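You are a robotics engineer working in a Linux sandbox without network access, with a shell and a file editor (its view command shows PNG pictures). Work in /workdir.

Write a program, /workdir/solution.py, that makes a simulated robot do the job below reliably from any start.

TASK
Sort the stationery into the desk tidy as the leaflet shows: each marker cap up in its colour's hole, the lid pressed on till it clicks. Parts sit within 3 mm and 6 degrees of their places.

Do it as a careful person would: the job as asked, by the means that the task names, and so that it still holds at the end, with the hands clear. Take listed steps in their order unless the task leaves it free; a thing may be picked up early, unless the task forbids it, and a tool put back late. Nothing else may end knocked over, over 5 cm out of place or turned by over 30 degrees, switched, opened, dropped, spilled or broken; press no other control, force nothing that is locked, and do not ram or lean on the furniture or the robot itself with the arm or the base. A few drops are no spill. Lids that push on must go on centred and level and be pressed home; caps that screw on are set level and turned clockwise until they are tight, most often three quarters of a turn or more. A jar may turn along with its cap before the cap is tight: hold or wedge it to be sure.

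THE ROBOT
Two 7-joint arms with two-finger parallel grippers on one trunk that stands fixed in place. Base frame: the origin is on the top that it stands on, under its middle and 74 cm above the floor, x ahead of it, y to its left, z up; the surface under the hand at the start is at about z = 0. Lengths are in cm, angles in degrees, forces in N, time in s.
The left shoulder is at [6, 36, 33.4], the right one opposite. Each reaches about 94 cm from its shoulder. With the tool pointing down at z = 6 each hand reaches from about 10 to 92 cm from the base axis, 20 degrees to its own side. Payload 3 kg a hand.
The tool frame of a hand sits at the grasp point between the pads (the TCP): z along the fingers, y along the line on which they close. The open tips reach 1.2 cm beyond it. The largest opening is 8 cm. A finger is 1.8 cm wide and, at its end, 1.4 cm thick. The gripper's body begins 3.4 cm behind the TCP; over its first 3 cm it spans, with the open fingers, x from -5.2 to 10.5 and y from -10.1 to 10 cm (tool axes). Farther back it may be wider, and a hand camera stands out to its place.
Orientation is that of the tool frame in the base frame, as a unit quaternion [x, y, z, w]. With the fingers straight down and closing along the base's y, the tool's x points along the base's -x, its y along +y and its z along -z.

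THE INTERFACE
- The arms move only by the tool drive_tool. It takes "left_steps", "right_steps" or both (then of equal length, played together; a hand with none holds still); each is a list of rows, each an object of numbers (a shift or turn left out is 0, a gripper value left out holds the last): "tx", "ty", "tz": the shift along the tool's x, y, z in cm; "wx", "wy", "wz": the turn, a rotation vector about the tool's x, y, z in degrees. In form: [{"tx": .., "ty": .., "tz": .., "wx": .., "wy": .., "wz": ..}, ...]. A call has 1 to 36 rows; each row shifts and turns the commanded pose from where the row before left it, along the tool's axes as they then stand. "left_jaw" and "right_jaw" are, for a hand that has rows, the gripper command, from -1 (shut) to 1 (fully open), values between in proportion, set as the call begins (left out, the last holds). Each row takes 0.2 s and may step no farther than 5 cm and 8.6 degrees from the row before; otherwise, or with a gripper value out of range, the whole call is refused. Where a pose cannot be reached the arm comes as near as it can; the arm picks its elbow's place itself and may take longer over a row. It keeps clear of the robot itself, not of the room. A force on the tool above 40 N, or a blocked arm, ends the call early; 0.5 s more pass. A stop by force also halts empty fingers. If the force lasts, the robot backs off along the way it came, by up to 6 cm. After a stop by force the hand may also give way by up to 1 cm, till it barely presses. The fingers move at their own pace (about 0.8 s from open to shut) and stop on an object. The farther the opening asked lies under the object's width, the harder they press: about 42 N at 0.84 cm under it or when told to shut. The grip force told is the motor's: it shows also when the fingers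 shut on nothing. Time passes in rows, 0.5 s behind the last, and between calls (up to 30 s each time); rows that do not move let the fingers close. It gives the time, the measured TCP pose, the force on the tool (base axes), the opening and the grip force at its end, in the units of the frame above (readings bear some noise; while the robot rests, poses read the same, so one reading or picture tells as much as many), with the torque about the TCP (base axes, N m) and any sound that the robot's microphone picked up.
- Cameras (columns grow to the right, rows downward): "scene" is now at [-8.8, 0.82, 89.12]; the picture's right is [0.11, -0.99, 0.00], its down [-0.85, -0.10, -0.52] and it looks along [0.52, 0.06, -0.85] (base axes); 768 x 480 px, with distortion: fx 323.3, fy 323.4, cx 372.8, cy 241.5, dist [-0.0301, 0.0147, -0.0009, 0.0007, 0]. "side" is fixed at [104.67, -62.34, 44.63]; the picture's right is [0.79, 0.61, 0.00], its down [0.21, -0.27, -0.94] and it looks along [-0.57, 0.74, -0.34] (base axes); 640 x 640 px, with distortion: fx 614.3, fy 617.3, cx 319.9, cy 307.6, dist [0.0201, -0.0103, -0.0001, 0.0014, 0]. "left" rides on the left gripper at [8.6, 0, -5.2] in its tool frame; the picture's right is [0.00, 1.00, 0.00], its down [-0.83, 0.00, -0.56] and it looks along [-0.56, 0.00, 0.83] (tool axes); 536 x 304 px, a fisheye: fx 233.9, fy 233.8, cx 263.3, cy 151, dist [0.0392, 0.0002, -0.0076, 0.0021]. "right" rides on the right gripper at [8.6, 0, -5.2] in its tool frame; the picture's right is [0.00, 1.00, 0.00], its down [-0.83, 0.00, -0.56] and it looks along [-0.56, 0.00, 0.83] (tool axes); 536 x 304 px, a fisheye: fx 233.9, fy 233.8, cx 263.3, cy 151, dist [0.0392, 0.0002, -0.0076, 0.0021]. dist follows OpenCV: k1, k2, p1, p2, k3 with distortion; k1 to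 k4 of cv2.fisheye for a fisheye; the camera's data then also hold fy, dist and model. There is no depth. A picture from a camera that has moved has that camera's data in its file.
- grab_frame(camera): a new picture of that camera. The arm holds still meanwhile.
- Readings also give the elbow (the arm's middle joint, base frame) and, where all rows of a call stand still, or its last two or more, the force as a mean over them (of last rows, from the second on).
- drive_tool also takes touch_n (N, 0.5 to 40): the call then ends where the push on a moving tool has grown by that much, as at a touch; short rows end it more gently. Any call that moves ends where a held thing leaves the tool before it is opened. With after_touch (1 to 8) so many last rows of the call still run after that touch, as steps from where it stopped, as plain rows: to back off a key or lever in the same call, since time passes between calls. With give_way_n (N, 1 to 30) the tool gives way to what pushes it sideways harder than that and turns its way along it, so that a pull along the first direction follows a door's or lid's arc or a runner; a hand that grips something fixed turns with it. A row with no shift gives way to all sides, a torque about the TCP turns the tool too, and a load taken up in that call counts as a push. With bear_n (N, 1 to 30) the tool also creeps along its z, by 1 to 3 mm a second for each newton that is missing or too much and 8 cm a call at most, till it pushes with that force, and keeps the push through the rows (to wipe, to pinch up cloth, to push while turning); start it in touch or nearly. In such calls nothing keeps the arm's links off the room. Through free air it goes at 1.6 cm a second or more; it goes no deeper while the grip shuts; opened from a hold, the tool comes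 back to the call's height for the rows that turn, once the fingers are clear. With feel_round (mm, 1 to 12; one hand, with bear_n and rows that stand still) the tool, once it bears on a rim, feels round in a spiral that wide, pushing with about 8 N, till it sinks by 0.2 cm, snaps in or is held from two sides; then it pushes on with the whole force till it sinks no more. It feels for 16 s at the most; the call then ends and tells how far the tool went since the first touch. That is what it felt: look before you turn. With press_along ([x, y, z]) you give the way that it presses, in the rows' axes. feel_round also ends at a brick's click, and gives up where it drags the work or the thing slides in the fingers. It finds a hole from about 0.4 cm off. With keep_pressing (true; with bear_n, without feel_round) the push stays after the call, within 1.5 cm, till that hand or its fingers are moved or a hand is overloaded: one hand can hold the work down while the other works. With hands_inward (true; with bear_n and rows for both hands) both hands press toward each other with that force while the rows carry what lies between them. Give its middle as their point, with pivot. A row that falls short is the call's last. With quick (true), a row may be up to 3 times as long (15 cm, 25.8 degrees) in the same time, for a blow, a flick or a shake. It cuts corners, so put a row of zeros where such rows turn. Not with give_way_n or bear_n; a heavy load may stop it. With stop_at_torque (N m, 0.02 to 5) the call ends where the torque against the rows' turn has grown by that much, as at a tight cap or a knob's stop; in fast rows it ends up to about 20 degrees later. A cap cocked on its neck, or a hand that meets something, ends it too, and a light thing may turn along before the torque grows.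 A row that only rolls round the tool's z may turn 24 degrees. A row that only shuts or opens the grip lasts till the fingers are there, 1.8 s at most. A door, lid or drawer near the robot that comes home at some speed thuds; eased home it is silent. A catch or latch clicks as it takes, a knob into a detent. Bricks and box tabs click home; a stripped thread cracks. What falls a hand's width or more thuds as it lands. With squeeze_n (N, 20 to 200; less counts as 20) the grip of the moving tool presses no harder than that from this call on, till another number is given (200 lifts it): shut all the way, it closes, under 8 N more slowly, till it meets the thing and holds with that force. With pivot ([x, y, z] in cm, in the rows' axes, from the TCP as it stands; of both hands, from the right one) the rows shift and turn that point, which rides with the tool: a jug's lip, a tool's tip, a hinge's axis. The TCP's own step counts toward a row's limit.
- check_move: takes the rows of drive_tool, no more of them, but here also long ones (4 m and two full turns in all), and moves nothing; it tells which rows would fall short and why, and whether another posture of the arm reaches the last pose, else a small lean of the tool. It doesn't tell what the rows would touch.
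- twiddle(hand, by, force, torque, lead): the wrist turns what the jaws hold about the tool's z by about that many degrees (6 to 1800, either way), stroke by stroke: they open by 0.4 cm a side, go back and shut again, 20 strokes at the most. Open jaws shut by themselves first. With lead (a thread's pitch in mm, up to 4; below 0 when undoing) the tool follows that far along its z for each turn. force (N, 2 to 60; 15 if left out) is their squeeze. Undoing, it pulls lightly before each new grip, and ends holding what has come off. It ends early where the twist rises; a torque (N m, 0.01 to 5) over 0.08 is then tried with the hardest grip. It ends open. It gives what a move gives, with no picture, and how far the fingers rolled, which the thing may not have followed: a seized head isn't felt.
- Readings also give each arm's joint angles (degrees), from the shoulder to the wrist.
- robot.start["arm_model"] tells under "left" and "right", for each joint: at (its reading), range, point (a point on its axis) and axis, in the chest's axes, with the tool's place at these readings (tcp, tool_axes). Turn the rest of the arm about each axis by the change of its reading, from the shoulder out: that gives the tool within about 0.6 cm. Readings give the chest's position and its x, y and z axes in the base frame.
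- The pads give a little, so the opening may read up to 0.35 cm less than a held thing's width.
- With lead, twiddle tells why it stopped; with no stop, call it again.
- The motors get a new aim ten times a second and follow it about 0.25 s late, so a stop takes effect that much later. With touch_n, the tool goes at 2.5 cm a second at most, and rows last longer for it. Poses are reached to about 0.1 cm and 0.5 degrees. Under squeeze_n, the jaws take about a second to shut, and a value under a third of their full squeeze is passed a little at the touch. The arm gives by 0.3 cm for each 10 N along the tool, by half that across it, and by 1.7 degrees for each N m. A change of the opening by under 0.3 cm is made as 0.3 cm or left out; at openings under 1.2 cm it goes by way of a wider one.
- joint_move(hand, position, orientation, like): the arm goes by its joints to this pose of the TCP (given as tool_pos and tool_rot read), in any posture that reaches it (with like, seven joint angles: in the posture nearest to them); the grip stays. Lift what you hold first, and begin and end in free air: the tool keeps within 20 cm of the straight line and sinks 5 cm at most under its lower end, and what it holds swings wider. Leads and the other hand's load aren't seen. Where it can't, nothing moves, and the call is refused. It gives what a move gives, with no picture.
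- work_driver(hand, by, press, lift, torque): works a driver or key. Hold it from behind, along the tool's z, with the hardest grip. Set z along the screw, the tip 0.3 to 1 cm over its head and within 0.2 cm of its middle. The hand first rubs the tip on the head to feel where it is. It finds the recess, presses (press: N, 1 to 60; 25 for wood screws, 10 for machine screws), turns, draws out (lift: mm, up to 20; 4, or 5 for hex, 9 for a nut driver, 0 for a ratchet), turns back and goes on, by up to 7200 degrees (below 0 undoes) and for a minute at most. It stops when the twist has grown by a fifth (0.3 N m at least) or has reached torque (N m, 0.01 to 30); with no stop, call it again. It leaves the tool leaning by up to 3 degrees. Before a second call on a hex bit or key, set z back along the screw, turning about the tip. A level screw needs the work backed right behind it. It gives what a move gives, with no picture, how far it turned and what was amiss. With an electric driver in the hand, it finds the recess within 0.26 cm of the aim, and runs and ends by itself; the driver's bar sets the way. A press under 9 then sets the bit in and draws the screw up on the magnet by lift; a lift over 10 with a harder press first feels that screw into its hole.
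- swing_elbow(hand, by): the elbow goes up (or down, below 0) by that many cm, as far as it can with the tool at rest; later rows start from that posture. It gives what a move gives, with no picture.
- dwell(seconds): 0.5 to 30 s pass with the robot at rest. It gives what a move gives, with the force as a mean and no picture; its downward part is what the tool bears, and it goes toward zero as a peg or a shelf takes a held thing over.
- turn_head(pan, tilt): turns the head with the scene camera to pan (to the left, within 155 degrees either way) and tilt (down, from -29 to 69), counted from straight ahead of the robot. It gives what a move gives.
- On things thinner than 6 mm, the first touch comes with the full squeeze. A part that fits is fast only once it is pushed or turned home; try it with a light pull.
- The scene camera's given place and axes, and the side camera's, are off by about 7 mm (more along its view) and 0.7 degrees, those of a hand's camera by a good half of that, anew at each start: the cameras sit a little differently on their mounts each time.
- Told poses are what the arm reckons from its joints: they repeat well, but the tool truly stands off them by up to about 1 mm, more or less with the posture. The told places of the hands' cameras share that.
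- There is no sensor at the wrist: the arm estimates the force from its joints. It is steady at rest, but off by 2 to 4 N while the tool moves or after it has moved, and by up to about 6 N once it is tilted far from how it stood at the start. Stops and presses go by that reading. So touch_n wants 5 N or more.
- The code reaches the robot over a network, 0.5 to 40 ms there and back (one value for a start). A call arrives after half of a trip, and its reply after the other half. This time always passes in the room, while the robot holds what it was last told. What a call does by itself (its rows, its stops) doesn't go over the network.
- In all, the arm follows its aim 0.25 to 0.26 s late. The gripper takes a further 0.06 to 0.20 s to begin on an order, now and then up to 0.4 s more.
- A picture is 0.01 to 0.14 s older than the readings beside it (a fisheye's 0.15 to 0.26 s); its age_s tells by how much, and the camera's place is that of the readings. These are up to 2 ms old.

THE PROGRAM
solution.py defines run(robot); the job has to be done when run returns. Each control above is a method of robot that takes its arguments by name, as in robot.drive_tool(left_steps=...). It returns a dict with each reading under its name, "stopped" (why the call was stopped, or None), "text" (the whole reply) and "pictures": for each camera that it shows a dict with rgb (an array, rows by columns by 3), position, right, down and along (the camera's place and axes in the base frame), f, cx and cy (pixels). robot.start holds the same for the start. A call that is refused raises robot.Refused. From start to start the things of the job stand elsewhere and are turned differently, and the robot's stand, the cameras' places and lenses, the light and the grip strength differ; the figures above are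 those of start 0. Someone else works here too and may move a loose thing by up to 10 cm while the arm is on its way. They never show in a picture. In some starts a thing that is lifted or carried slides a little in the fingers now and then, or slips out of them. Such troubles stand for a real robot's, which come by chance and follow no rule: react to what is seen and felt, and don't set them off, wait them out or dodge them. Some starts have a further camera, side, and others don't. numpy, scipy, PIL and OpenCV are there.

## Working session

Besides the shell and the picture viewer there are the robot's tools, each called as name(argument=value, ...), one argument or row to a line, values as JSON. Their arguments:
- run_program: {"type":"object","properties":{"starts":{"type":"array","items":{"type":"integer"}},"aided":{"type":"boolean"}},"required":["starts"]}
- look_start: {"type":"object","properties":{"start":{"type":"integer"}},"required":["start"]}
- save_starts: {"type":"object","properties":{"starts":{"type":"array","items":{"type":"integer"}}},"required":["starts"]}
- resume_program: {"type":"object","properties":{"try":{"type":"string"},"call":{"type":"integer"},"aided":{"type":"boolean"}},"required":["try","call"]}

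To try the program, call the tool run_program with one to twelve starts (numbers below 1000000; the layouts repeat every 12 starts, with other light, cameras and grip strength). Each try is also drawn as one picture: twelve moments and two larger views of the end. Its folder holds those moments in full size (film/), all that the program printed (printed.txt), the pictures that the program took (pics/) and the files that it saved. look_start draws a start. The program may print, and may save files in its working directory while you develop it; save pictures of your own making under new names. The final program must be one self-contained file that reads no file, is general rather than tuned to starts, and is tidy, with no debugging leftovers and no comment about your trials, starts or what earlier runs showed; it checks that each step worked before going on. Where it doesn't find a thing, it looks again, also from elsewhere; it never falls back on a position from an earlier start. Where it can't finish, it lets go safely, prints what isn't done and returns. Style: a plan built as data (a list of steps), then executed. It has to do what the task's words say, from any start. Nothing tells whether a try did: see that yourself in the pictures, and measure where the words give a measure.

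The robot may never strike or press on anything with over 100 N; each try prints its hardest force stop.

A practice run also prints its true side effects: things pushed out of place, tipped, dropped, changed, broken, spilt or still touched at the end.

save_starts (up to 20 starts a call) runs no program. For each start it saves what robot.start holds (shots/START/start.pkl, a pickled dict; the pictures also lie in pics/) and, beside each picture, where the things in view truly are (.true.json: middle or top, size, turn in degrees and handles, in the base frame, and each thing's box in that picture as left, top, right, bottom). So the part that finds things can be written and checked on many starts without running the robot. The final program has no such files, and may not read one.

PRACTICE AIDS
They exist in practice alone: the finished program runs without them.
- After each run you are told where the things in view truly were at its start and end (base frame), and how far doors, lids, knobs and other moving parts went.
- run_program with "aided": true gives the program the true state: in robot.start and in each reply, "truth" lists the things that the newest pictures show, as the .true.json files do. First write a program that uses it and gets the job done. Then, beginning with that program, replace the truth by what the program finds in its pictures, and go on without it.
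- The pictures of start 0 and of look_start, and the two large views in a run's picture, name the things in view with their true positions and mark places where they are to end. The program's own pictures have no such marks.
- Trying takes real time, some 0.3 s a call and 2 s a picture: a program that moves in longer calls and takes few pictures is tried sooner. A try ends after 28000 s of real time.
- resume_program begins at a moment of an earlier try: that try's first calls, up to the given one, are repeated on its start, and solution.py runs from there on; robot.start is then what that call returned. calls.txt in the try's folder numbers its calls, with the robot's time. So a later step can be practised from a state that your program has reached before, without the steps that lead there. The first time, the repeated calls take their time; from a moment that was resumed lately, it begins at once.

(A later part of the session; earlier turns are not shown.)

```bash
cd /workdir && cat src/50_job.py
```

```text
# ---------------------------------------------------------------- carrying it out

CLOSE = spread(0.1, 0.08, 0.15, 0.15)
HELD = np.r_[0.08, 0.02, 0.05, np.radians([0.7, 0.15, 0.15])]
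SLID = np.r_[0.5, 0.02, 0.5, np.radians([0.7, 7, 0.3])]
BACK, AWAY = shift(z=-7), shift(z=-14)
MEETING = 56, 0, 34
HAND_OVER, DRAG = 13, 55  # what it costs to pass a thing to the other hand, and to drag it into the open first
GIVE = 0.07  # by how much a thing that is slid lags behind the fingertips
ROUNDS, ATTEMPTS = 3, 4


class Job:
    def __init__(self, robot):
        self.robot, self.room = robot, Room()
        self.hands = [Hand(robot, side) for side in HALVES]
        self.busy, self.shunned, self.done = self.hands[0], [], set()

    # ------------------------------------------------------------ moving

    def other(self, hand):
        return self.hands[hand is self.hands[0]]

    def park(self, hand):
        place = shift(57, 3 + 48 * hand.sign, 32) @ DOWN
        if gap(hand.pose, place)[0] > 1:
            self.travel(hand, place)

    def use(self, hand):
        """Make room for a hand: the other one goes aside."""
        self.busy = self.other(hand)
        self.park(self.busy)
        self.busy = hand

    def route(self, hand, goal):
        """The lowest way to a pose that is clear: straight up, over by the joints, straight down."""
        final = hand.chain.posture(goal)
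        if final is None:
            raise Trouble("a pose is out of reach")
        load = (hand.load, hand.load.grip) if hand.load else ()
        hull = np.vstack([hand_body(8)[1], *([apply(hand.load.grip, hand.load.shape.hull)] if load else [])])
        ways, (low, top) = [], sorted([hand.pose[2, 3], goal[2, 3]])
        for height in [*np.arange(top, 48, 2.5), *np.arange(top - 2.5, low, -2.5), low]:
            ends = [shift(z=max(0, height - pose[2, 3])) @ pose for pose in (hand.pose, goal)]
            first, last = hand.chain.solve(ends[0], hand.joints, 8), hand.chain.solve(ends[1], final)
            if first is None:
                first = hand.chain.solve(ends[0], hand.joints)
            if first is None or last is None:
                continue
            postures = np.linspace(first, last, 2 + int(np.abs(last - first).max() / 4))
            poses = [ends[0], *(hand.chain.pose(joints) for joints in postures[1:-1]), ends[1]]
            room = min(min(self.room.clearance(pose, hand.opening, *load), self.room.elbow_room(hand.chain.limbs(joints)) + 1,
                           apply(pose, hull)[:, 2].min() - 4.5) for pose, joints in zip(poses, postures))
            ways.append((room, poses, last))
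            if room > 2:
                break
        if not ways:
            raise Trouble("there is no way to a pose")
        return max(ways, key=lambda way: way[0])[1:]

    def travel(self, hand, goal):
        poses, joints = self.route(hand, goal)
        hand.drive(poses[:1], 2.5, rest=0)
        hand.drive(poses[1:-1:2] + poses[-1:], 3.0 if hand.load else 4.0)
        if np.abs(hand.joints - joints).max() > 30 or gap(hand.pose, poses[-1])[0] > 1:
            high = shift(z=max(0, (34 if hand.load else 26) - poses[-1][2, 3])) @ poses[-1]
            hand.drive([shift(z=high[2, 3] - hand.pose[2, 3]) @ hand.pose])
            hand.repose(high, joints)
        hand.drive([goal], 2.0, rest=2)

    # ------------------------------------------------------------ looking

    def look_from(self, hand, pose, opening):
        self.use(hand)
        self.travel(hand, pose)
        if abs(hand.opening - opening) > 0.3:
            hand.jaws(opening)
        return hand.picture()

    def sweep(self):
        """Pictures of the whole bench: those from straight above, and the others."""
        above, aslant = [], []
        for hand in self.hands:
            for x, y, yaw, pitch, distance in SURVEY:
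                pose = hand.aim((x, HALVES[hand.side] + hand.sign * y, 0), hand.sign * yaw, pitch, distance)
                if hand.chain.posture(pose) is not None and not hand.load:
                    (aslant if yaw else above).append(self.look_from(hand, pose, 8))
        return above, aslant

    def circle(self, point, distance=24, pitch=22):
        """Pictures of a place from three sides; the less the pitch, the more aslant."""
        def reluctance(hand):
            effort = self.effort(hand, hand.aim(point, 0, pitch, distance + 4))
            return hand.load is not None, abs(HALVES[hand.side] - point[1]) + 4 * effort

        hand, views = min(self.hands, key=reluctance), []
        for yaw in (0, -80, -160):
            poses = (hand.aim(point, hand.sign * yaw, pitch, distance + more) for more in range(0, 13, 2))
            pose = next((pose for pose in poses if self.room.clearance(pose, 8) > 1 and self.effort(hand, pose) < 10), None)
            if pose is not None:
                views.append(self.look_from(hand, pose, 8))
        if not views:
            raise Trouble("a place can't be looked at")
        return views

    def behold(self, point, top):
        """Close pictures of a place in the tidy from three sides, trued on the tidy after it has been trued on them."""
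        views, base = self.circle([*point[:2], top], 17, 22 if top < 8 else 0), self.room["base"]
        with self.room.as_one(base):
            self.room.refine(base, views, spread(0.2, 0.005, 0.05, 0.7))
        for view in views:
            self.room.align(view, self.room.tidy(), CLOSE, CLOSE)
        return views

    def confirm(self, thing, chart):
        """Search a chart for a thing and look from close by where it seems to be; True if it is there."""
        fits = [(SURE, None, thing.shape)]
        for thing.pose, thing.shape in self.room.hunt(thing, chart):
            views = self.circle(thing.middle, 20)
            self.room.tell_apart(thing, views + chart.views)
            self.room.refine(thing, views, FREE)
            height = thing.middle[2] - apply(thing.shape.rests[0], thing.shape.middle)[2]
            merit = self.room.rest(thing, views, shift(z=min(FLOORS, key=lambda z: abs(z - height))))
            fits.append((merit, thing.pose, thing.shape))
            if merit > PLAIN:
                break
        _, thing.pose, thing.shape = max(fits, key=lambda fit: fit[0])
        return thing.pose is not None

    def find(self, thing, near=None, views=None):
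        """Look for a thing: round a place if there is one, else or then all over the bench."""
        if near is not None and self.confirm(thing, Chart.around(views or self.circle([*near[:2], 2]), near)):
            return
        if not self.confirm(thing, Chart(sum(self.sweep(), []), *BEYOND)):
            raise Trouble(f"the {thing.name} isn't to be seen")

    def review(self, point, views):
        """Find anew the tidy and the loose things round a place, where pictures no longer show them as they were."""
        base = self.room["base"]
        with self.room.as_one(base):
            if self.room.upset(base, views):
                self.room.search(base, Chart.around(views, base.middle), [shift(z=BOARD)], LEVEL)
        for thing in (self.room[step.thing] for step in PLAN):
            loose = thing.pose is not None and not thing.hand and not thing.parent
            if loose and np.linalg.norm(thing.middle[:2] - point[:2]) < 18 and self.room.upset(thing, views):
                before = thing.pose, thing.shape
                thing.pose, thing.shape = next(iter(self.room.hunt(thing, Chart.around(views, thing.middle))), before)

    # ------------------------------------------------------------ choosing

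    def seats(self, step):
        """The poses in which a thing is in its place."""
        parent = self.room[step.parent].like(self.room["base"].pose)
        return [parent @ step.place @ spin for spin in self.room[step.thing].shape.spins]

    def seat_like(self, step, pose):
        return min(self.seats(step), key=lambda seat: gap(seat, pose)[1])

    def error(self, step):
        """How far a thing is from its place, and by what angle."""
        thing = self.room[step.thing]
        seat = self.seat_like(step, thing.pose)
        angle = lean(inverse(seat) @ thing.pose) if thing.shape.turns > 4 else gap(seat, thing.pose)[1]
        return np.linalg.norm(step.weights * (apply(inverse(seat), thing.middle) - thing.shape.middle)), angle

    def headroom(self, step, tool, grasp):
        """How far above a pose the hand has to stay to be clear, shut and opened, and how clear it is on its way down."""
        height, least, skip = step.depth + 1, 5.0, [self.room[step.thing]]
        for lower in np.linspace(height, 0, 1 + int(height / (0.1 if step.fall else 1.0))):
            room = min(self.room.clearance(shift(z=lower) @ tool, opening, skip=skip) for opening in (grasp.width, grasp.loose))
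            if room < 0.13:
                break
            height, least = lower, min(least, room)
        return height, least

    def effort(self, hand, tool):
        joints = hand.chain.posture(tool)
        if joints is None or hand.chain.margin(joints) < 4:
            return np.inf
        room = self.room.elbow_room(hand.chain.limbs(joints))
        return hand.chain.effort(joints) + 2 * max(0, 2 - room) + 20 * (room < 0)

    def ways_in(self, step, hand, grasp, grip):
        """What each way of setting a held thing in its place costs, and the seat that it ends in."""
        ways, skip = [], [self.room[step.thing]]
        for count, seat in enumerate(self.seats(step) if grasp.direct else ()):
            tool = seat @ inverse(grip)
            if self.room.clearance(shift(z=step.fall) @ tool, grasp.loose, skip=skip) > 0 and self.effort(hand, tool) < np.inf:
                height, room = self.headroom(step, tool, grasp)
                if height <= step.fall:
                    ways.append((self.effort(hand, tool) + height + (0 if height else 2 * max(0, 1 - room)), count))
        return ways

    def second_grasp(self, step, giver, held, grip):
        """The best grasp in which the other hand can take a thing over, if there is one, and what setting it in so costs."""
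        taker, costs, best = self.other(giver), {}, (np.inf, None, np.inf)
        for grasp in step.grasps:
            if grasp.direct and grasp.width:
                retreats = (0, 0), (0, 3), (0, 8), (3, 0), (8, 0)
                poses = (shift(z=out) @ grip @ grasp.pose @ shift(z=-back) for out, back in retreats)
                room = min(apart(hand_body(held.loose), hand_body(grasp.wide), pose) for pose in poses)
                if room > 0.8:
                    costs[grasp] = grasp.cost + 3 * max(0, 3 - room) + 2.5 * self.shunned.count((taker, grasp))
        for grasp in sorted(costs, key=costs.get):
            if costs[grasp] + 5 < best[0]:
                way = self.way_cost(step, taker, grasp)
                best = min(best, (costs[grasp] + way, grasp, way), key=lambda choice: choice[0]) if way < 18 else best
        return best[1:]

    def way_cost(self, step, hand, grasp):
        return min(self.ways_in(step, hand, grasp, inverse(grasp.pose)), default=[np.inf])[0]

    def nearly(self, step):
        return np.less(self.error(step), (1.3, 25)).all()

    def choose(self, step):
        """The hand and the grasp that suit a step best."""
        thing, starts, best = self.room[step.thing], [], (np.inf, None, None)
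        floor, drag = min(thing.foot, BOARD) - 0.15, 0 if self.nearly(step) else DRAG
        for grasp in step.grasps:
            tool = thing.pose @ grasp.pose
            if tool[2, 2] < (0.3 if grasp.width else -0.9) and apply(tool, hand_body(grasp.wide)[1])[:, 2].min() > floor:
                further = HAND_OVER * (not grasp.direct) if grasp.width else drag
                starts.append((grasp.cost + 4 * (1 + tool[2, 2]) + further, grasp, tool))
        for least, grasp, tool in sorted(starts, key=lambda start: start[0]):
            if least > best[0]:
                break
            room = min(self.room.clearance(tool @ shift(z=-back), grasp.wide, skip=[thing]) for back in (0.2, 0.6, 2, 4.5, 7))
            for hand in self.hands if room > 0 else ():
                cost = least + self.effort(hand, tool) + 5 * max(0, 0.8 - room) + 2.5 * self.shunned.count((hand, grasp))
                if grasp.width and cost < best[0]:
                    way, handed = self.way_cost(step, hand, grasp), cost + HAND_OVER * grasp.direct
                    if way == np.inf and handed + 3 < best[0]:
                        cost, way = handed, self.second_grasp(step, hand, grasp, inverse(grasp.pose))[1]
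                    cost += way
                best = min(best, (cost, hand, grasp), key=lambda choice: choice[0])
        if best[1] is None:
            raise Trouble(f"there is no way to take the {thing.name} to its place")
        return best[1:]

    def meeting(self, tools):
        """The pose in front of the robot in which both hands reach a thing best; each tool is given in the thing's frame."""
        def cost(pose):
            return sum(self.effort(hand, pose @ tool @ back) for hand, tool in tools.items() for back in (shift(), AWAY))

        across = turning(sum(hand.sign * apply(tool, -20 * Z) for hand, tool in tools.items()), Y)
        middle = np.mean([tool[:3, 3] for tool in tools.values()], 0)
        return min((shift(*MEETING) @ turn(Y, angle) @ across @ shift(*-middle) for angle in range(0, 360, 20)), key=cost)

    def vantage(self, hand, tool, sights):
        """Of the poses from which a hand may look, the easiest and clearest; a load held by its side goes out of the way."""
        def cost(sight):
            room = self.room.clearance(tool @ sight, hand.opening, hand.load, hand.load.grip)
            return self.effort(hand, tool @ sight) - room - sight[1, 3] * hand.load.grip[1, 3] / 4

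        return tool @ min(sights, key=cost)

    # ------------------------------------------------------------ handling

    def approach(self, step):
        """Bring a hand to where it sees the thing ahead of its fingers; gives the hand and the pose in which it takes it."""
        thing = self.room[step.thing]
        for second_look in range(4):
            if thing.pose is None:
                self.find(thing)
            views = self.circle(thing.middle, 20) if step.wary else []
            hand, grasp = self.choose(step)
            self.use(hand)
            hand.grasp, middle, before = grasp, thing.middle, thing.pose
            views.append(self.look_from(hand, before @ grasp.pose @ BACK, grasp.wide))
            if grasp.width:
                self.room.search(thing, Chart.around(views, middle, 13), [thing.stand], LEVEL)
                if thing.pose is None or not second_look and self.room.upset(thing, views[-1:]):
                    self.find(thing, middle)
                    continue
            thing.pose = thing.like(before)
            if np.less(gap(before, thing.pose), (0.8, 6)).all():
                return hand, thing.pose @ grasp.pose
        raise Trouble(f"the {thing.name} isn't where it was seen")

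    def pick(self, step, hand, tool):
        thing, grasp = self.room[step.thing], hand.grasp
        hand.drive([tool @ shift(z=-2.5)], 2.0)
        hand.settle(tool @ shift(z=-2.5))
        grounded = apply(tool, [0, 0, 1.2])[2] < thing.foot + 0.15
        if hand.feel(tool @ shift(z=0.3 * grounded), 0.3) and thing.middle[2] > thing.foot + 0.3:
            hand.drive([hand.pose @ shift(z=-0.1)])
        short = apply(inverse(hand.pose), tool[:3, 3])[2]
        if short < 0.5:
            hand.jaws(0)
        if short >= 0.5 or not hand.holds():
            hand.back_off(grasp.wide)
            raise Trouble(f"the fingers didn't get hold of the {thing.name}")
        way = (step.depth + 1.5) * thing.pose[:3, 2] if self.error(step)[0] < 1.5 else 5 * Z
        thing.grip = thing.first_grip = shift(z=short) @ inverse(grasp.pose)
        thing.origin = thing.pose
        thing.hand, thing.parent, hand.load = hand, None, thing
        hand.drive([shift(*1.2 * unit(way)) @ hand.pose], 0.4, rest=0)
        hand.drive([shift(*way) @ hand.pose], 1.5)

    def slide(self, step, hand, tool):
        """With the shut fingertips on its top, set right a thing that lies a little off its place, or drag it into the open."""
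        thing = self.room[step.thing]
        goal = self.seat_like(step, thing.pose) if self.nearly(step) else self.room.way_out(thing) @ thing.pose
        hand.settle(tool @ shift(z=-1))
        if hand.feel(tool @ shift(z=0.5), 0.1):
            hand.drive([], rest=4, bear_n=7)
            way = goal @ inverse(thing.pose)
            give = shift(*GIVE * unit(apply(way, thing.middle) - thing.middle)[:2])
            hand.drive([give @ way @ hand.pose], max(0.05, gap(goal, thing.pose)[0] / 25), rest=2, bear_n=7)
            thing.pose = goal
        hand.back_off(0)
        if not self.nearly(step):
            self.find(thing, thing.middle)

    def hand_over(self, step):
        """Pass a thing to the other hand, which takes it so that it can set it in."""
        thing = self.room[step.thing]
        giver, taker = thing.hand, self.other(thing.hand)
        taker.grasp = self.second_grasp(step, giver, giver.grasp, thing.grip)[0]
        if taker.grasp is None:
            self.give_up(giver, "can't be set in as it was held")
        tools = {taker: taker.grasp.pose, giver: inverse(thing.grip)}
        meeting = self.meeting(tools)
        self.use(giver)
        for hand in (giver, taker):
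            self.travel(hand, meeting @ tools[hand] @ AWAY)
        giver.drive([meeting @ tools[giver]], 2.0, rest=3)
        tool = giver.pose @ thing.grip @ taker.grasp.pose
        try:
            taker.drive([tool @ shift(z=-3)], 1.5, opening=taker.grasp.wide)
            taker.settle(tool @ shift(z=-3))
            taker.feel(tool, 0.3)
            taker.jaws(0)
            if not taker.holds():
                raise Trouble(f"the other hand didn't get hold of the {thing.name}")
            thing.grip = thing.first_grip = inverse(taker.pose) @ tool @ inverse(taker.grasp.pose)
            thing.hand, taker.load, giver.load, self.busy = taker, thing, None, taker
        finally:
            empty = self.other(thing.hand)
            empty.back_off(empty.grasp.loose)
            empty.drive([empty.pose @ BACK], 2.0)
        upright, site = DOWN @ thing.grip, apply(thing.origin, thing.shape.middle)
        thing.origin = shift(*site[:2], BOARD - apply(upright, thing.shape.hull)[:, 2].min()) @ upright

    def check_grip(self, step, hand, view, bumped):
        """See whether the load sits as it was taken, has sunk by its weight or has swung; one far off is taken anew."""
        thing, fits, down = hand.load, [], -hand.pose[2, :3] * (1, 0, 1)
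        firm = HELD * (0.3 if step.wary else 1, 1, 1, 1, 1, 1)
        sunk = firm + np.r_[0.45 * np.abs(down), 0, 0, 0]
        for depth, doubt, handicap in ((0, firm, 0), (0.9, sunk, 0.17), (0, SLID, 0.03 if bumped else 0.28)):
            thing.grip = shift(*depth * down) @ thing.first_grip
            self.room.refine(thing, [view], doubt)
            edges, colours, count = self.room.support(thing, [view])
            edges = (edges * count + 3) / (count + 5)
            if count > ENOUGH / 2 or not handicap:
                fits.append((edges + 0.3 * colours - handicap, edges, handicap, thing.grip))
        _, edges, handicap, thing.grip = max(fits, key=lambda fit: fit[0])
        distance, angle = gap(inverse(thing.first_grip), inverse(thing.grip))
        if (edges < 0.4 or distance > 0.8 or angle > 12) and self.lay_loose(thing):
            thing.grip = thing.first_grip
            self.give_up(hand, "doesn't sit in the hand as it should")
        if handicap and not bumped:
            thing.first_grip = thing.grip

    def line_up(self, step, hand, drift, bumped):
        """See how the thing sits in the hand and where its place is; gives the drift of the arm from that place."""
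        parent, view = self.room[step.parent], hand.picture(drift)
        self.check_grip(step, hand, view, bumped)
        self.room.align(view, self.room.tidy(), CLOSE, CLOSE)
        edges, _, counts = np.transpose([self.room.support(part, [view]) for part in self.room.tidy()])
        if counts.sum() > 2 * ENOUGH and np.average(edges, weights=counts) < 0.55:
            raise Trouble("the tidy isn't where it was")
        before = parent.pose
        if self.room.support(parent, [view])[2] > ENOUGH:
            self.room.fit({parent: spread(0.03, 0.005, 0.05, 0.2)}, [view], [parent], (3, 2))
        seen, parent.pose = parent.pose, before
        return view.drift @ seen @ inverse(before)

    def put(self, step):
        thing = self.room[step.thing]
        if not self.ways_in(step, thing.hand, thing.hand.grasp, thing.grip):
            self.hand_over(step)
        hand, hover, thing.shape = thing.hand, shift(z=max(step.depth, step.fall) + 1), SHAPES[thing.name]
        ways = self.ways_in(step, hand, hand.grasp, thing.grip)
        if not ways:
            self.give_up(hand, "can't be set in as it was held")
        seat = self.seats(step)[min(ways)[1]]
        self.use(hand)
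        for entry in step.entries:
            self.travel(hand, self.vantage(hand, hover @ seat @ inverse(thing.grip), step.sights))
            drift = shift()
            for _ in range(2):
                drift = self.line_up(step, hand, drift, entry is not step.entries[0])
                tools = [drift @ seat @ pose @ inverse(thing.grip) for pose in entry]
                hand.settle(hover @ tools[-1])
            height, hand.clicked = min(self.headroom(step, seat @ inverse(thing.grip), hand.grasp)[0], step.fall), False
            if self.lower(step, hand, tools, height) and (not step.press or hand.press()):
                hand.drop()
                thing.pose = seat
                return hand.back_off(hand.grasp.loose)
            hand.drive([hover @ tools[-1]], 1.0, rest=2)
        if self.lay_loose(thing):
            self.give_up(hand, "doesn't go in")
        raise Trouble(f"the {thing.name} doesn't go in")

    def lower(self, step, hand, tools, height):
        """Lower a thing into its place, or to a height above it; False if it is held up."""
        *way, tool = tools
        if way:
            hand.drive(way[:1], 0.5, rest=2)
            if hand.feel(way[1], 0.2):
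                return False
            hand.drive(way[2:], 0.15, rest=2)
        if height:
            touched = hand.feel(shift(z=height) @ tool, 0.3)
        else:
            touched = step.depth > 2 and hand.feel(shift(z=1) @ tool, 0.4)
            touched = touched or hand.feel(shift(z=-0.25) @ tool, 0.2)
        return not touched or hand.pose[2, 3] - tool[2, 3] < (height + 0.3 if height else min(0.7, step.depth / 2))

    def lay_loose(self, thing):
        """Whether a thing was taken from the bare board or bench, where it can be laid again."""
        return apply(thing.origin, thing.shape.hull)[:, 2].min() < BOARD + 0.25

    def give_up(self, hand, why):
        """Put the load back, to take it anew."""
        name = hand.load.name
        self.put_back(hand)
        raise Trouble(f"the {name} {why}")

    def put_back(self, hand):
        """Set the load down where it was taken from."""
        thing = hand.load
        tool = thing.origin @ inverse(thing.grip)
        self.use(hand)
        self.travel(hand, shift(z=3) @ tool)
        self.set_down(hand, shift(z=-0.3) @ tool)

    def set_down(self, hand, tool):
        hand.feel(tool)
        hand.drop()
        hand.back_off(hand.grasp.loose)

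    def seated(self, step, views, slack=0.3):
        """Whether the pictures show a thing in its place; one that has room there may lie off it by the slack."""
        thing = self.room[step.thing]
        thing.parent, thing.shape = None, SHAPES[thing.name]
        self.room.refine(thing, views, spread(0.2, 0.2, 1.5, 2))
        merit = self.room.rest(thing, views, self.seats(step)[0], [shift()], 0.15)
        distance, angle = self.error(step)
        if merit < SURE or distance > (0.4 if step.snug else slack) or angle > 4:
            return False
        if step.snug:
            thing.pose = blend(self.seat_like(step, thing.pose), thing.pose, 0.5)
        thing.parent = self.room[step.parent]
        return True

    def inspect(self, step, slack):
        """Make sure that a thing is in its place; if it isn't, find where it is."""
        thing = self.room[step.thing]
        views = self.behold(thing.middle, apply(thing.pose, thing.shape.hull)[:, 2].max())
        if self.seated(step, views, slack):
            return True
        print(f"{step.thing}: not in its place")
        if self.room.merit(thing, views) < SURE + 0.1 and self.room.refine(thing, views, spread(0.5, 0.5, 5, 6)) < SURE + 0.1:
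            self.find(thing, thing.middle, views)
        return False

    def recover(self, step):
        """After a trouble: get the hand clear and look round anew, first for what has fallen, which may be in its place."""
        hand, thing = self.busy, self.room[step.thing]
        hand.drive([], rest=3)
        lost = hand.load and not hand.holds()
        if lost:
            hand.drop()
            hand.jaws(hand.grasp.loose)
        hand.drive([shift(z=5) @ hand.pose], 1.5)
        if self.room["base"].pose is None:
            return
        near = (self.room["base"] if thing.hand or thing.pose is None else thing).middle
        if lost:
            thing.pose = self.seats(step)[0]
        views = self.circle([*near[:2], 2])
        found = lost and self.confirm(thing, Chart.around(views, near))
        self.review(near, views)
        if lost and not found:
            self.find(thing, near, views)

    def do(self, step):
        """Carry out one step; True if its thing is seen in its place after it."""
        thing, troubled = self.room[step.thing], False
        for attempt in range(ATTEMPTS + 1):
            try:
                if troubled:
                    self.recover(step)
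                troubled = False
                if self.room["base"].pose is None:
                    self.room.survey(*self.sweep())
                if self.room["base"].pose is None:
                    raise Trouble("the base isn't to be seen")
                if not thing.hand:
                    if thing.pose is not None and self.error(step)[0] < 0.5 and self.inspect(step, 0.13 + 0.04 * attempt):
                        return True
                    if attempt == ATTEMPTS:
                        break
                    hand, tool = self.approach(step)
                    (self.pick if hand.grasp.width else self.slide)(step, hand, tool)
                if thing.hand:
                    self.put(step)
            except Trouble as trouble:
                print(f"{step.thing}: {trouble}")
                self.shunned.append((self.busy, self.busy.grasp))
                troubled = True
        return False

    def complete(self, stage):
        """Carry out the steps of a stage; one that fails is tried again after the others."""
        steps = [step for step in PLAN if step.stage == stage]
        for step in ROUNDS * steps:
            if step not in self.done and self.do(step):
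                self.done.add(step)
        return self.done.issuperset(steps)

    def recheck(self, stage):
        """Look again at the things of a stage, and do over what has been upset."""
        steps, views = [step for step in PLAN if step.stage == stage], []
        with contextlib.suppress(Trouble):
            views = self.behold(self.room[steps[0].parent].middle, 14)
        for step in steps:
            before = self.room[step.thing].pose
            if not self.seated(step, views):
                self.room[step.thing].pose = before
                self.done.remove(step)
        return self.complete(stage)

    def finish(self):
        """Let go of what is still held, and take both hands away."""
        for hand in self.hands:
            with contextlib.suppress(Trouble):
                if hand.load:
                    self.put_back(hand)
            with contextlib.suppress(Trouble):
                if hand.load:
                    self.set_down(hand, shift(z=-hand.pose[2, 3]) @ hand.pose)
            with contextlib.suppress(Trouble):
                self.park(hand)

    def run(self):
        try:
            for stage, earlier in {step.stage: step.recheck for step in PLAN}.items():
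                if not self.complete(stage) or earlier and not self.recheck(earlier):
                    break
        finally:
            self.finish()
            left = [step.thing for step in PLAN if step not in self.done]
            print("Not done: " + ", ".join(left) if left else "Everything is in its place.")


def run(robot):
    Job(robot).run()
```

```bash
cd /workdir && cat dev/t22.py && cat src/00_head.py src/10_geometry.py && cat src/30_chain.py src/35_hand.py
```

```text
exec(open('/workdir/dev/fake.py').read())
def job_at(run,call):
    states=pickle.load(open('/workdir/runs/%s/states.pkl'%run,'rb')); st=min(states,key=lambda s:abs(s['call']-call))
    j=Job(R())
    for n,(pose,side,grip,first,parent) in st['things'].items():
        t=j.room[n]; t.pose=pose; t.parent=parent and j.room[parent]
    return j
if __name__=='__main__':
    j=job_at('018_start154',76); st=PLAN[0]; t=j.room['pot']; print(t.pose)
    for k,g in enumerate(st.grasps):
        tool=t.pose@g.pose
        room=min(j.room.clearance(tool@shift(z=-b),g.wide,skip=[t]) for b in (0,2,4.5,7))
        print(k,'room %.1f'%room,[(h.side,round(j.effort(h,tool),1),None if h.chain.posture(tool) is None else h.chain.posture(tool).round().astype(int).tolist(),round(min([w[0] for w in j.ways_in(st,h,g,inverse(g.pose))],default=99),1)) for h in j.hands])
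    h=j.hands[0]; goal=t.pose@st.grasps[0].pose@BACK; f=h.chain.posture(goal); print(f)
    for z in np.arange(goal[2,3],48,2.5): print(z,h.chain.solve(shift(z=z-goal[2,3])@goal,f))
"""Sort the stationery into the desk tidy, in the order of the leaflet.

The hands' cameras find each thing by fitting a model of its edges and colours. Every step of PLAN is looked at,
picked up, lined up over its place, set down and looked at again; what isn't right is done over.
"""
import contextlib
import copy
import functools
import itertools
from dataclasses import dataclass

import cv2
import numpy as np
from scipy.optimize import linear_sum_assignment
from scipy.spatial.transform import Rotation


# ---------------------------------------------------------------- geometry (cm, degrees)

X, Y, Z = np.eye(3)


def unit(v):
    v = np.asarray(v, float)
    return v / (np.linalg.norm(v, axis=-1, keepdims=True) + 1e-12)


def shift(x=0.0, y=0.0, z=0.0):
    T = np.eye(4)
    T[:3, 3] = x, y, z
    return T


def turn(axis, degrees):
    T = np.eye(4)
    T[:3, :3] = cv2.Rodrigues(np.radians(degrees) * np.asarray(axis, float))[0]
    return T


DOWN = turn(Y, 180)


def turning(a, b):
    """The shortest turn that takes one direction to another."""
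    return frame(Rotation.align_vectors([b], [a])[0].as_matrix(), 0)


def frame(rotation, position):
    T = np.eye(4)
    T[:3, :3], T[:3, 3] = rotation, position
    return T


def inverse(T):
    return frame(T[:3, :3].T, -T[:3, :3].T @ T[:3, 3])


def apply(T, points):
    return np.asarray(points, float) @ T[:3, :3].T + T[:3, 3]


def rotation_vector(R):
    return Rotation.from_matrix(R[:3, :3]).as_rotvec()


def from_twist(twist):
    return frame(cv2.Rodrigues(np.array(twist[3:], float))[0], twist[:3])


def to_twist(T):
    return np.r_[T[:3, 3], rotation_vector(T)]


def gap(A, B):
    """Distance and angle between two poses."""
    twist = to_twist(inverse(A) @ B)
    return np.linalg.norm(twist[:3]), np.degrees(np.linalg.norm(twist[3:]))


def blend(A, B, share):
    twist = to_twist(inverse(A) @ B)
    return A @ from_twist(twist * share)


def heading(T):
    return np.degrees(np.arctan2(T[1, 0], T[0, 0]))


def lean(T):
    return np.degrees(np.arccos(np.clip(T[2, 2], -1, 1)))


def box(x, y, z):
    """A box as (middle, half size); each extent is a pair, or a half size about zero."""
    span = np.array([(-e, e) if np.isscalar(e) else sorted(e) for e in (x, y, z)], float)
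    return np.array([span.mean(1), (span[:, 1] - span[:, 0]) / 2])


def hidden(eye, points, boxes):
    """Which points lie behind one of the boxes, seen from the eye (all in the boxes' frame)."""
    way = points - eye
    way = np.where(np.abs(way) < 1e-9, 1e-9, way)[:, None]
    a = (boxes[:, 0] - boxes[:, 1] - eye) / way
    b = (boxes[:, 0] + boxes[:, 1] - eye) / way
    enter, leave = np.minimum(a, b).max(2), np.maximum(a, b).min(2)
    return ((enter < leave) & (leave > 0) & (enter < 1)).any(1)


def box_distance(points, boxes):
    """Signed distance of each point from the nearest box."""
    q = np.abs(points[:, None] - boxes[:, 0]) - boxes[:, 1]
    return (np.linalg.norm(np.maximum(q, 0), axis=2) + np.minimum(q.max(2), 0)).min(1)


def apart(one, other, pose):
    """The least distance between two bodies, each as (boxes, points on their edges); the other's pose is in the first's frame."""
    return min(box_distance(apply(pose, other[1]), one[0]).min(), box_distance(apply(inverse(pose), one[1]), other[0]).min())


def box_edges(boxes, step=0.9):
    """Points along the edges of boxes."""
    points = []
    for (middle, half), axis, signs in itertools.product(boxes, range(3), itertools.product((1, -1), repeat=2)):
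        along = np.linspace(-1, 1, 2 + int(2 * half[axis] / step))
        points.append(middle + half * np.roll(np.c_[along, np.tile(signs, (len(along), 1))], axis, 1))
    return np.unique(np.vstack(points).round(3), axis=0)


# ---------------------------------------------------------------- the arms


class Chain:
    """The kinematics of one arm."""

    EASY = np.array([0.0, 15.0, 0.0, 105.0, 0.0, 70.0, -45.0])
    STIFFNESS = np.array([0.4, 0.3, 1.0, 0.1, 0.5, 0.3, 0.05])

    def __init__(self, model, chest, sign):
        self.zero, self.plate = np.array(model["at"], float), -9.0 * sign
        self.low, self.high = np.array(model["range"], float).T
        self.points = apply(chest, model["point"])
        self.axes = unit(model["axis"]) @ chest[:3, :3].T
        self.tool = chest @ frame(Rotation.from_matrix(np.transpose(model["tool_axes"])).as_matrix(), model["tcp"])
        self.postures = {}

    def links(self, joints):
        """How each link has moved from where it stood in the model."""
        T, moved = np.eye(4), []
        for point, axis, angle in zip(self.points, self.axes, np.radians(joints - self.zero)):
            R = cv2.Rodrigues(axis * angle)[0]
            T = T @ frame(R, point - R @ point)
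            moved.append(T)
        return np.array(moved)

    def pose(self, joints):
        return self.links(joints)[-1] @ self.tool

    def margin(self, joints):
        return np.minimum(joints - self.low, self.high - joints).min()

    def solve(self, goal, joints, rounds=60):
        """Easy joint angles for a pose of the tool, found from the given ones; None if there are none."""
        for count in range(rounds):
            links = self.links(joints)
            now = links[-1] @ self.tool
            miss = np.r_[(goal[:3, 3] - now[:3, 3]) / 30, cv2.Rodrigues(goal[:3, :3] @ now[:3, :3].T)[0].ravel()]
            axes = np.einsum("kij,kj->ki", links[:, :3, :3], self.axes)
            points = np.einsum("kij,kj->ki", links[:, :3, :3], self.points) + links[:, :3, 3]
            J = np.c_[np.cross(axes, now[:3, 3] - points) / 30, axes].T
            over = np.maximum(joints - self.high + 25, 0) + np.minimum(joints - self.low - 25, 0)
            pull = -np.radians(self.STIFFNESS * (joints - self.EASY) + 8 * over)
            softness = 1 / (self.STIFFNESS + 8 * (over != 0) + 0.5)
            back = softness[:, None] * J.T @ np.linalg.inv(J * softness @ J.T + 1e-4 * np.eye(6))
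            drift = softness * pull - back @ J @ (softness * pull) if count < rounds - 6 else 0 * pull
            if np.abs(miss).max() < 2e-3 and np.abs(drift).max() < 0.01:
                return joints
            step = np.degrees(back @ miss + drift)
            joints = np.clip(joints + step / max(1, np.abs(step).max() / 20), self.low + 2, self.high - 2)
        return None

    def effort(self, joints):
        """How awkward a posture is: far from the easy one, near a joint's end, stretched, or reaching across the trunk."""
        strain = max(0, 15 - self.margin(joints)) / 3 + max(0, 40 - joints[3]) / 3 + max(0, abs(joints[0]) - 42) / 2.5
        return (self.STIFFNESS * (joints - self.EASY) ** 2).sum() / 1000 + strain

    def posture(self, goal):
        """The easiest joint angles for a pose of the tool; None if it is out of reach."""
        key = goal.round(1).tobytes()
        if key not in self.postures:
            found = [self.solve(goal, np.array([0, 15, 0, 105, roll, 70, spin], float))
                     for roll, spin in ((0, -45), (0, 60), (0, -150), (80, 0), (-80, -45))]
            self.postures[key] = min((joints for joints in found if joints is not None), key=self.effort, default=None)
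        return self.postures[key]

    def limbs(self, joints):
        """Points along the thick upper arm, the forearm, the plate at its inner side, and the wrist."""
        links = self.links(joints)
        shoulder, elbow, wrist, flange = (apply(links[k], self.points[k]) for k in (1, 3, 5, 6))
        plate = wrist + self.plate * links[5, :3, :3] @ self.axes[5]
        return np.vstack([np.linspace(shoulder, elbow, 6)[3:] - 3 * Z, np.linspace(elbow, wrist, 6),
                          np.linspace(plate, (elbow + wrist) / 2, 4), np.linspace(wrist, flange, 3)])
class Trouble(Exception):
    """Something went otherwise than meant; the step looks again and starts over."""


class Hand:
    """One arm with its gripper and its camera."""

    TOUCH = 6

    def __init__(self, robot, side):
        self.robot, self.side, self.sign = robot, side, 1 if side == "left" else -1
        chest = frame(np.transpose(robot.start["chest axes"]), robot.start["chest position"])
        self.chain = Chain(robot.start["arm_model"][side], chest, self.sign)
        self.mount, self.load, self.grasp, self.clicked = np.eye(4), None, None, False
        self.fingers = Thing("fingers", FINGERS, self, np.eye(4))
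        self.read(robot.start)
        self.lens = inverse(self.pose) @ View(robot.start["pictures"][side], self).told

    def read(self, reply):
        self.pose = frame(Rotation.from_quat(reply[self.side + "_tool_rot"]).as_matrix(), reply[self.side + "_tool_pos"])
        self.joints = np.array(reply[self.side + "_joint angles"], float)
        self.opening = reply[self.side + "_opening"]

    def call(self, control, **arguments):
        """Use one of the robot's controls. True if it ended at a touch that was asked for."""
        try:
            reply = control(**arguments)
        except self.robot.Refused as refusal:
            raise Trouble(refusal) from None
        self.read(reply)
        heard = [line for line in reply["text"].splitlines() if line.startswith("heard")]
        self.clicked |= any("snap" in line or "click" in line for line in heard)
        if reply["stopped"] and "as much as was asked" not in reply["stopped"]:
            raise Trouble(reply["stopped"])
        return bool(reply["stopped"])

    def nudge(self, twist):
        self.mount = self.mount @ from_twist(twist)

    def picture(self, drift=shift()):
        return View(self.robot.grab_frame(camera=self.side)["pictures"][self.side], self, drift)

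    def drive(self, poses, step=3.0, rest=1, opening=None, **options):
        """Go through poses in straight pieces. True if it ended at a touch that was asked for."""
        rows, at = [], self.pose
        for pose in poses:
            distance, angle = gap(at, pose)
            count = int(max(1, np.ceil(distance / step), np.ceil(angle / 8)))
            for ahead in [blend(at, pose, (k + 1) / count) for k in range(count)]:
                twist, at = to_twist(inverse(at) @ ahead), ahead
                rows.append(dict(zip(("tx", "ty", "tz", "wx", "wy", "wz"), np.r_[twist[:3], np.degrees(twist[3:])].tolist())))
        rows += [{"tx": 0.0}] * rest
        if opening is not None:
            options[self.side + "_jaw"] = float(np.clip(opening / 4 - 1, -1, 1))
        return any(self.call(self.robot.drive_tool, **{self.side + "_steps": rows[first:first + 36]}, **options)
                   for first in range(0, len(rows), 36))

    def settle(self, pose):
        for _ in range(5):
            distance, angle = gap(self.pose, pose)
            if distance < 0.04 and angle < 0.3:
                return
            self.drive([pose if angle > 0.3 else frame(self.pose[:3, :3], pose[:3, 3])], step=1.5, rest=2)
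        if distance > 0.3 or angle > 1.5:
            raise Trouble("the arm doesn't get to its pose")

    def feel(self, pose, step=0.25):
        """Go slowly toward a pose; True if something was touched on the way."""
        return self.drive([pose], step, rest=2, touch_n=self.TOUCH)

    def jaws(self, opening):
        """Open or shut the fingers; they press hardest on a thin wall, which would else swing in them."""
        squeeze = 40 if self.grasp and 0 < self.grasp.width < 0.25 else 25
        self.drive([], rest=8 if opening == 0 else 6, opening=opening, squeeze_n=squeeze)

    def holds(self):
        """Whether the fingers stand as far apart as the grasp is wide."""
        return abs(self.opening - self.grasp.width) < np.clip(self.grasp.width / 3, 0.12, 0.4)

    def drop(self):
        """Note that the load is no longer held."""
        thing, self.load = self.load, None
        thing.pose, thing.hand = self.pose @ thing.grip, None

    def back_off(self, opening):
        self.jaws(opening)
        self.drive([self.pose @ shift(z=-2.5)], 0.8, rest=0)
        self.drive([self.pose @ shift(z=-4.5)], 2.0, rest=2)

    def repose(self, pose, joints):
        """Take another posture, high in free air."""
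        position, orientation = pose[:3, 3].tolist(), Rotation.from_matrix(pose[:3, :3]).as_quat().tolist()
        self.call(self.robot.joint_move, hand=self.side, position=position, orientation=orientation, like=joints.tolist())

    def press(self):
        """Push along the fingers, harder and harder, till something clicks."""
        for force in (20, 30):
            if not self.clicked:
                self.drive([], rest=12, bear_n=force)
        if not self.clicked:
            self.drive([self.pose @ shift(z=1.3)], 0.05, touch_n=36)
        return self.clicked

    def aim(self, point, yaw, pitch, distance):
        """The pose of the tool that has a point in the middle of the picture."""
        camera = turn(Z, yaw) @ DOWN @ turn(Y, pitch) @ self.lens
        return shift(*(np.asarray(point) - distance * camera[:3, 2] - camera[:3, 3])) @ camera @ inverse(self.lens)
```

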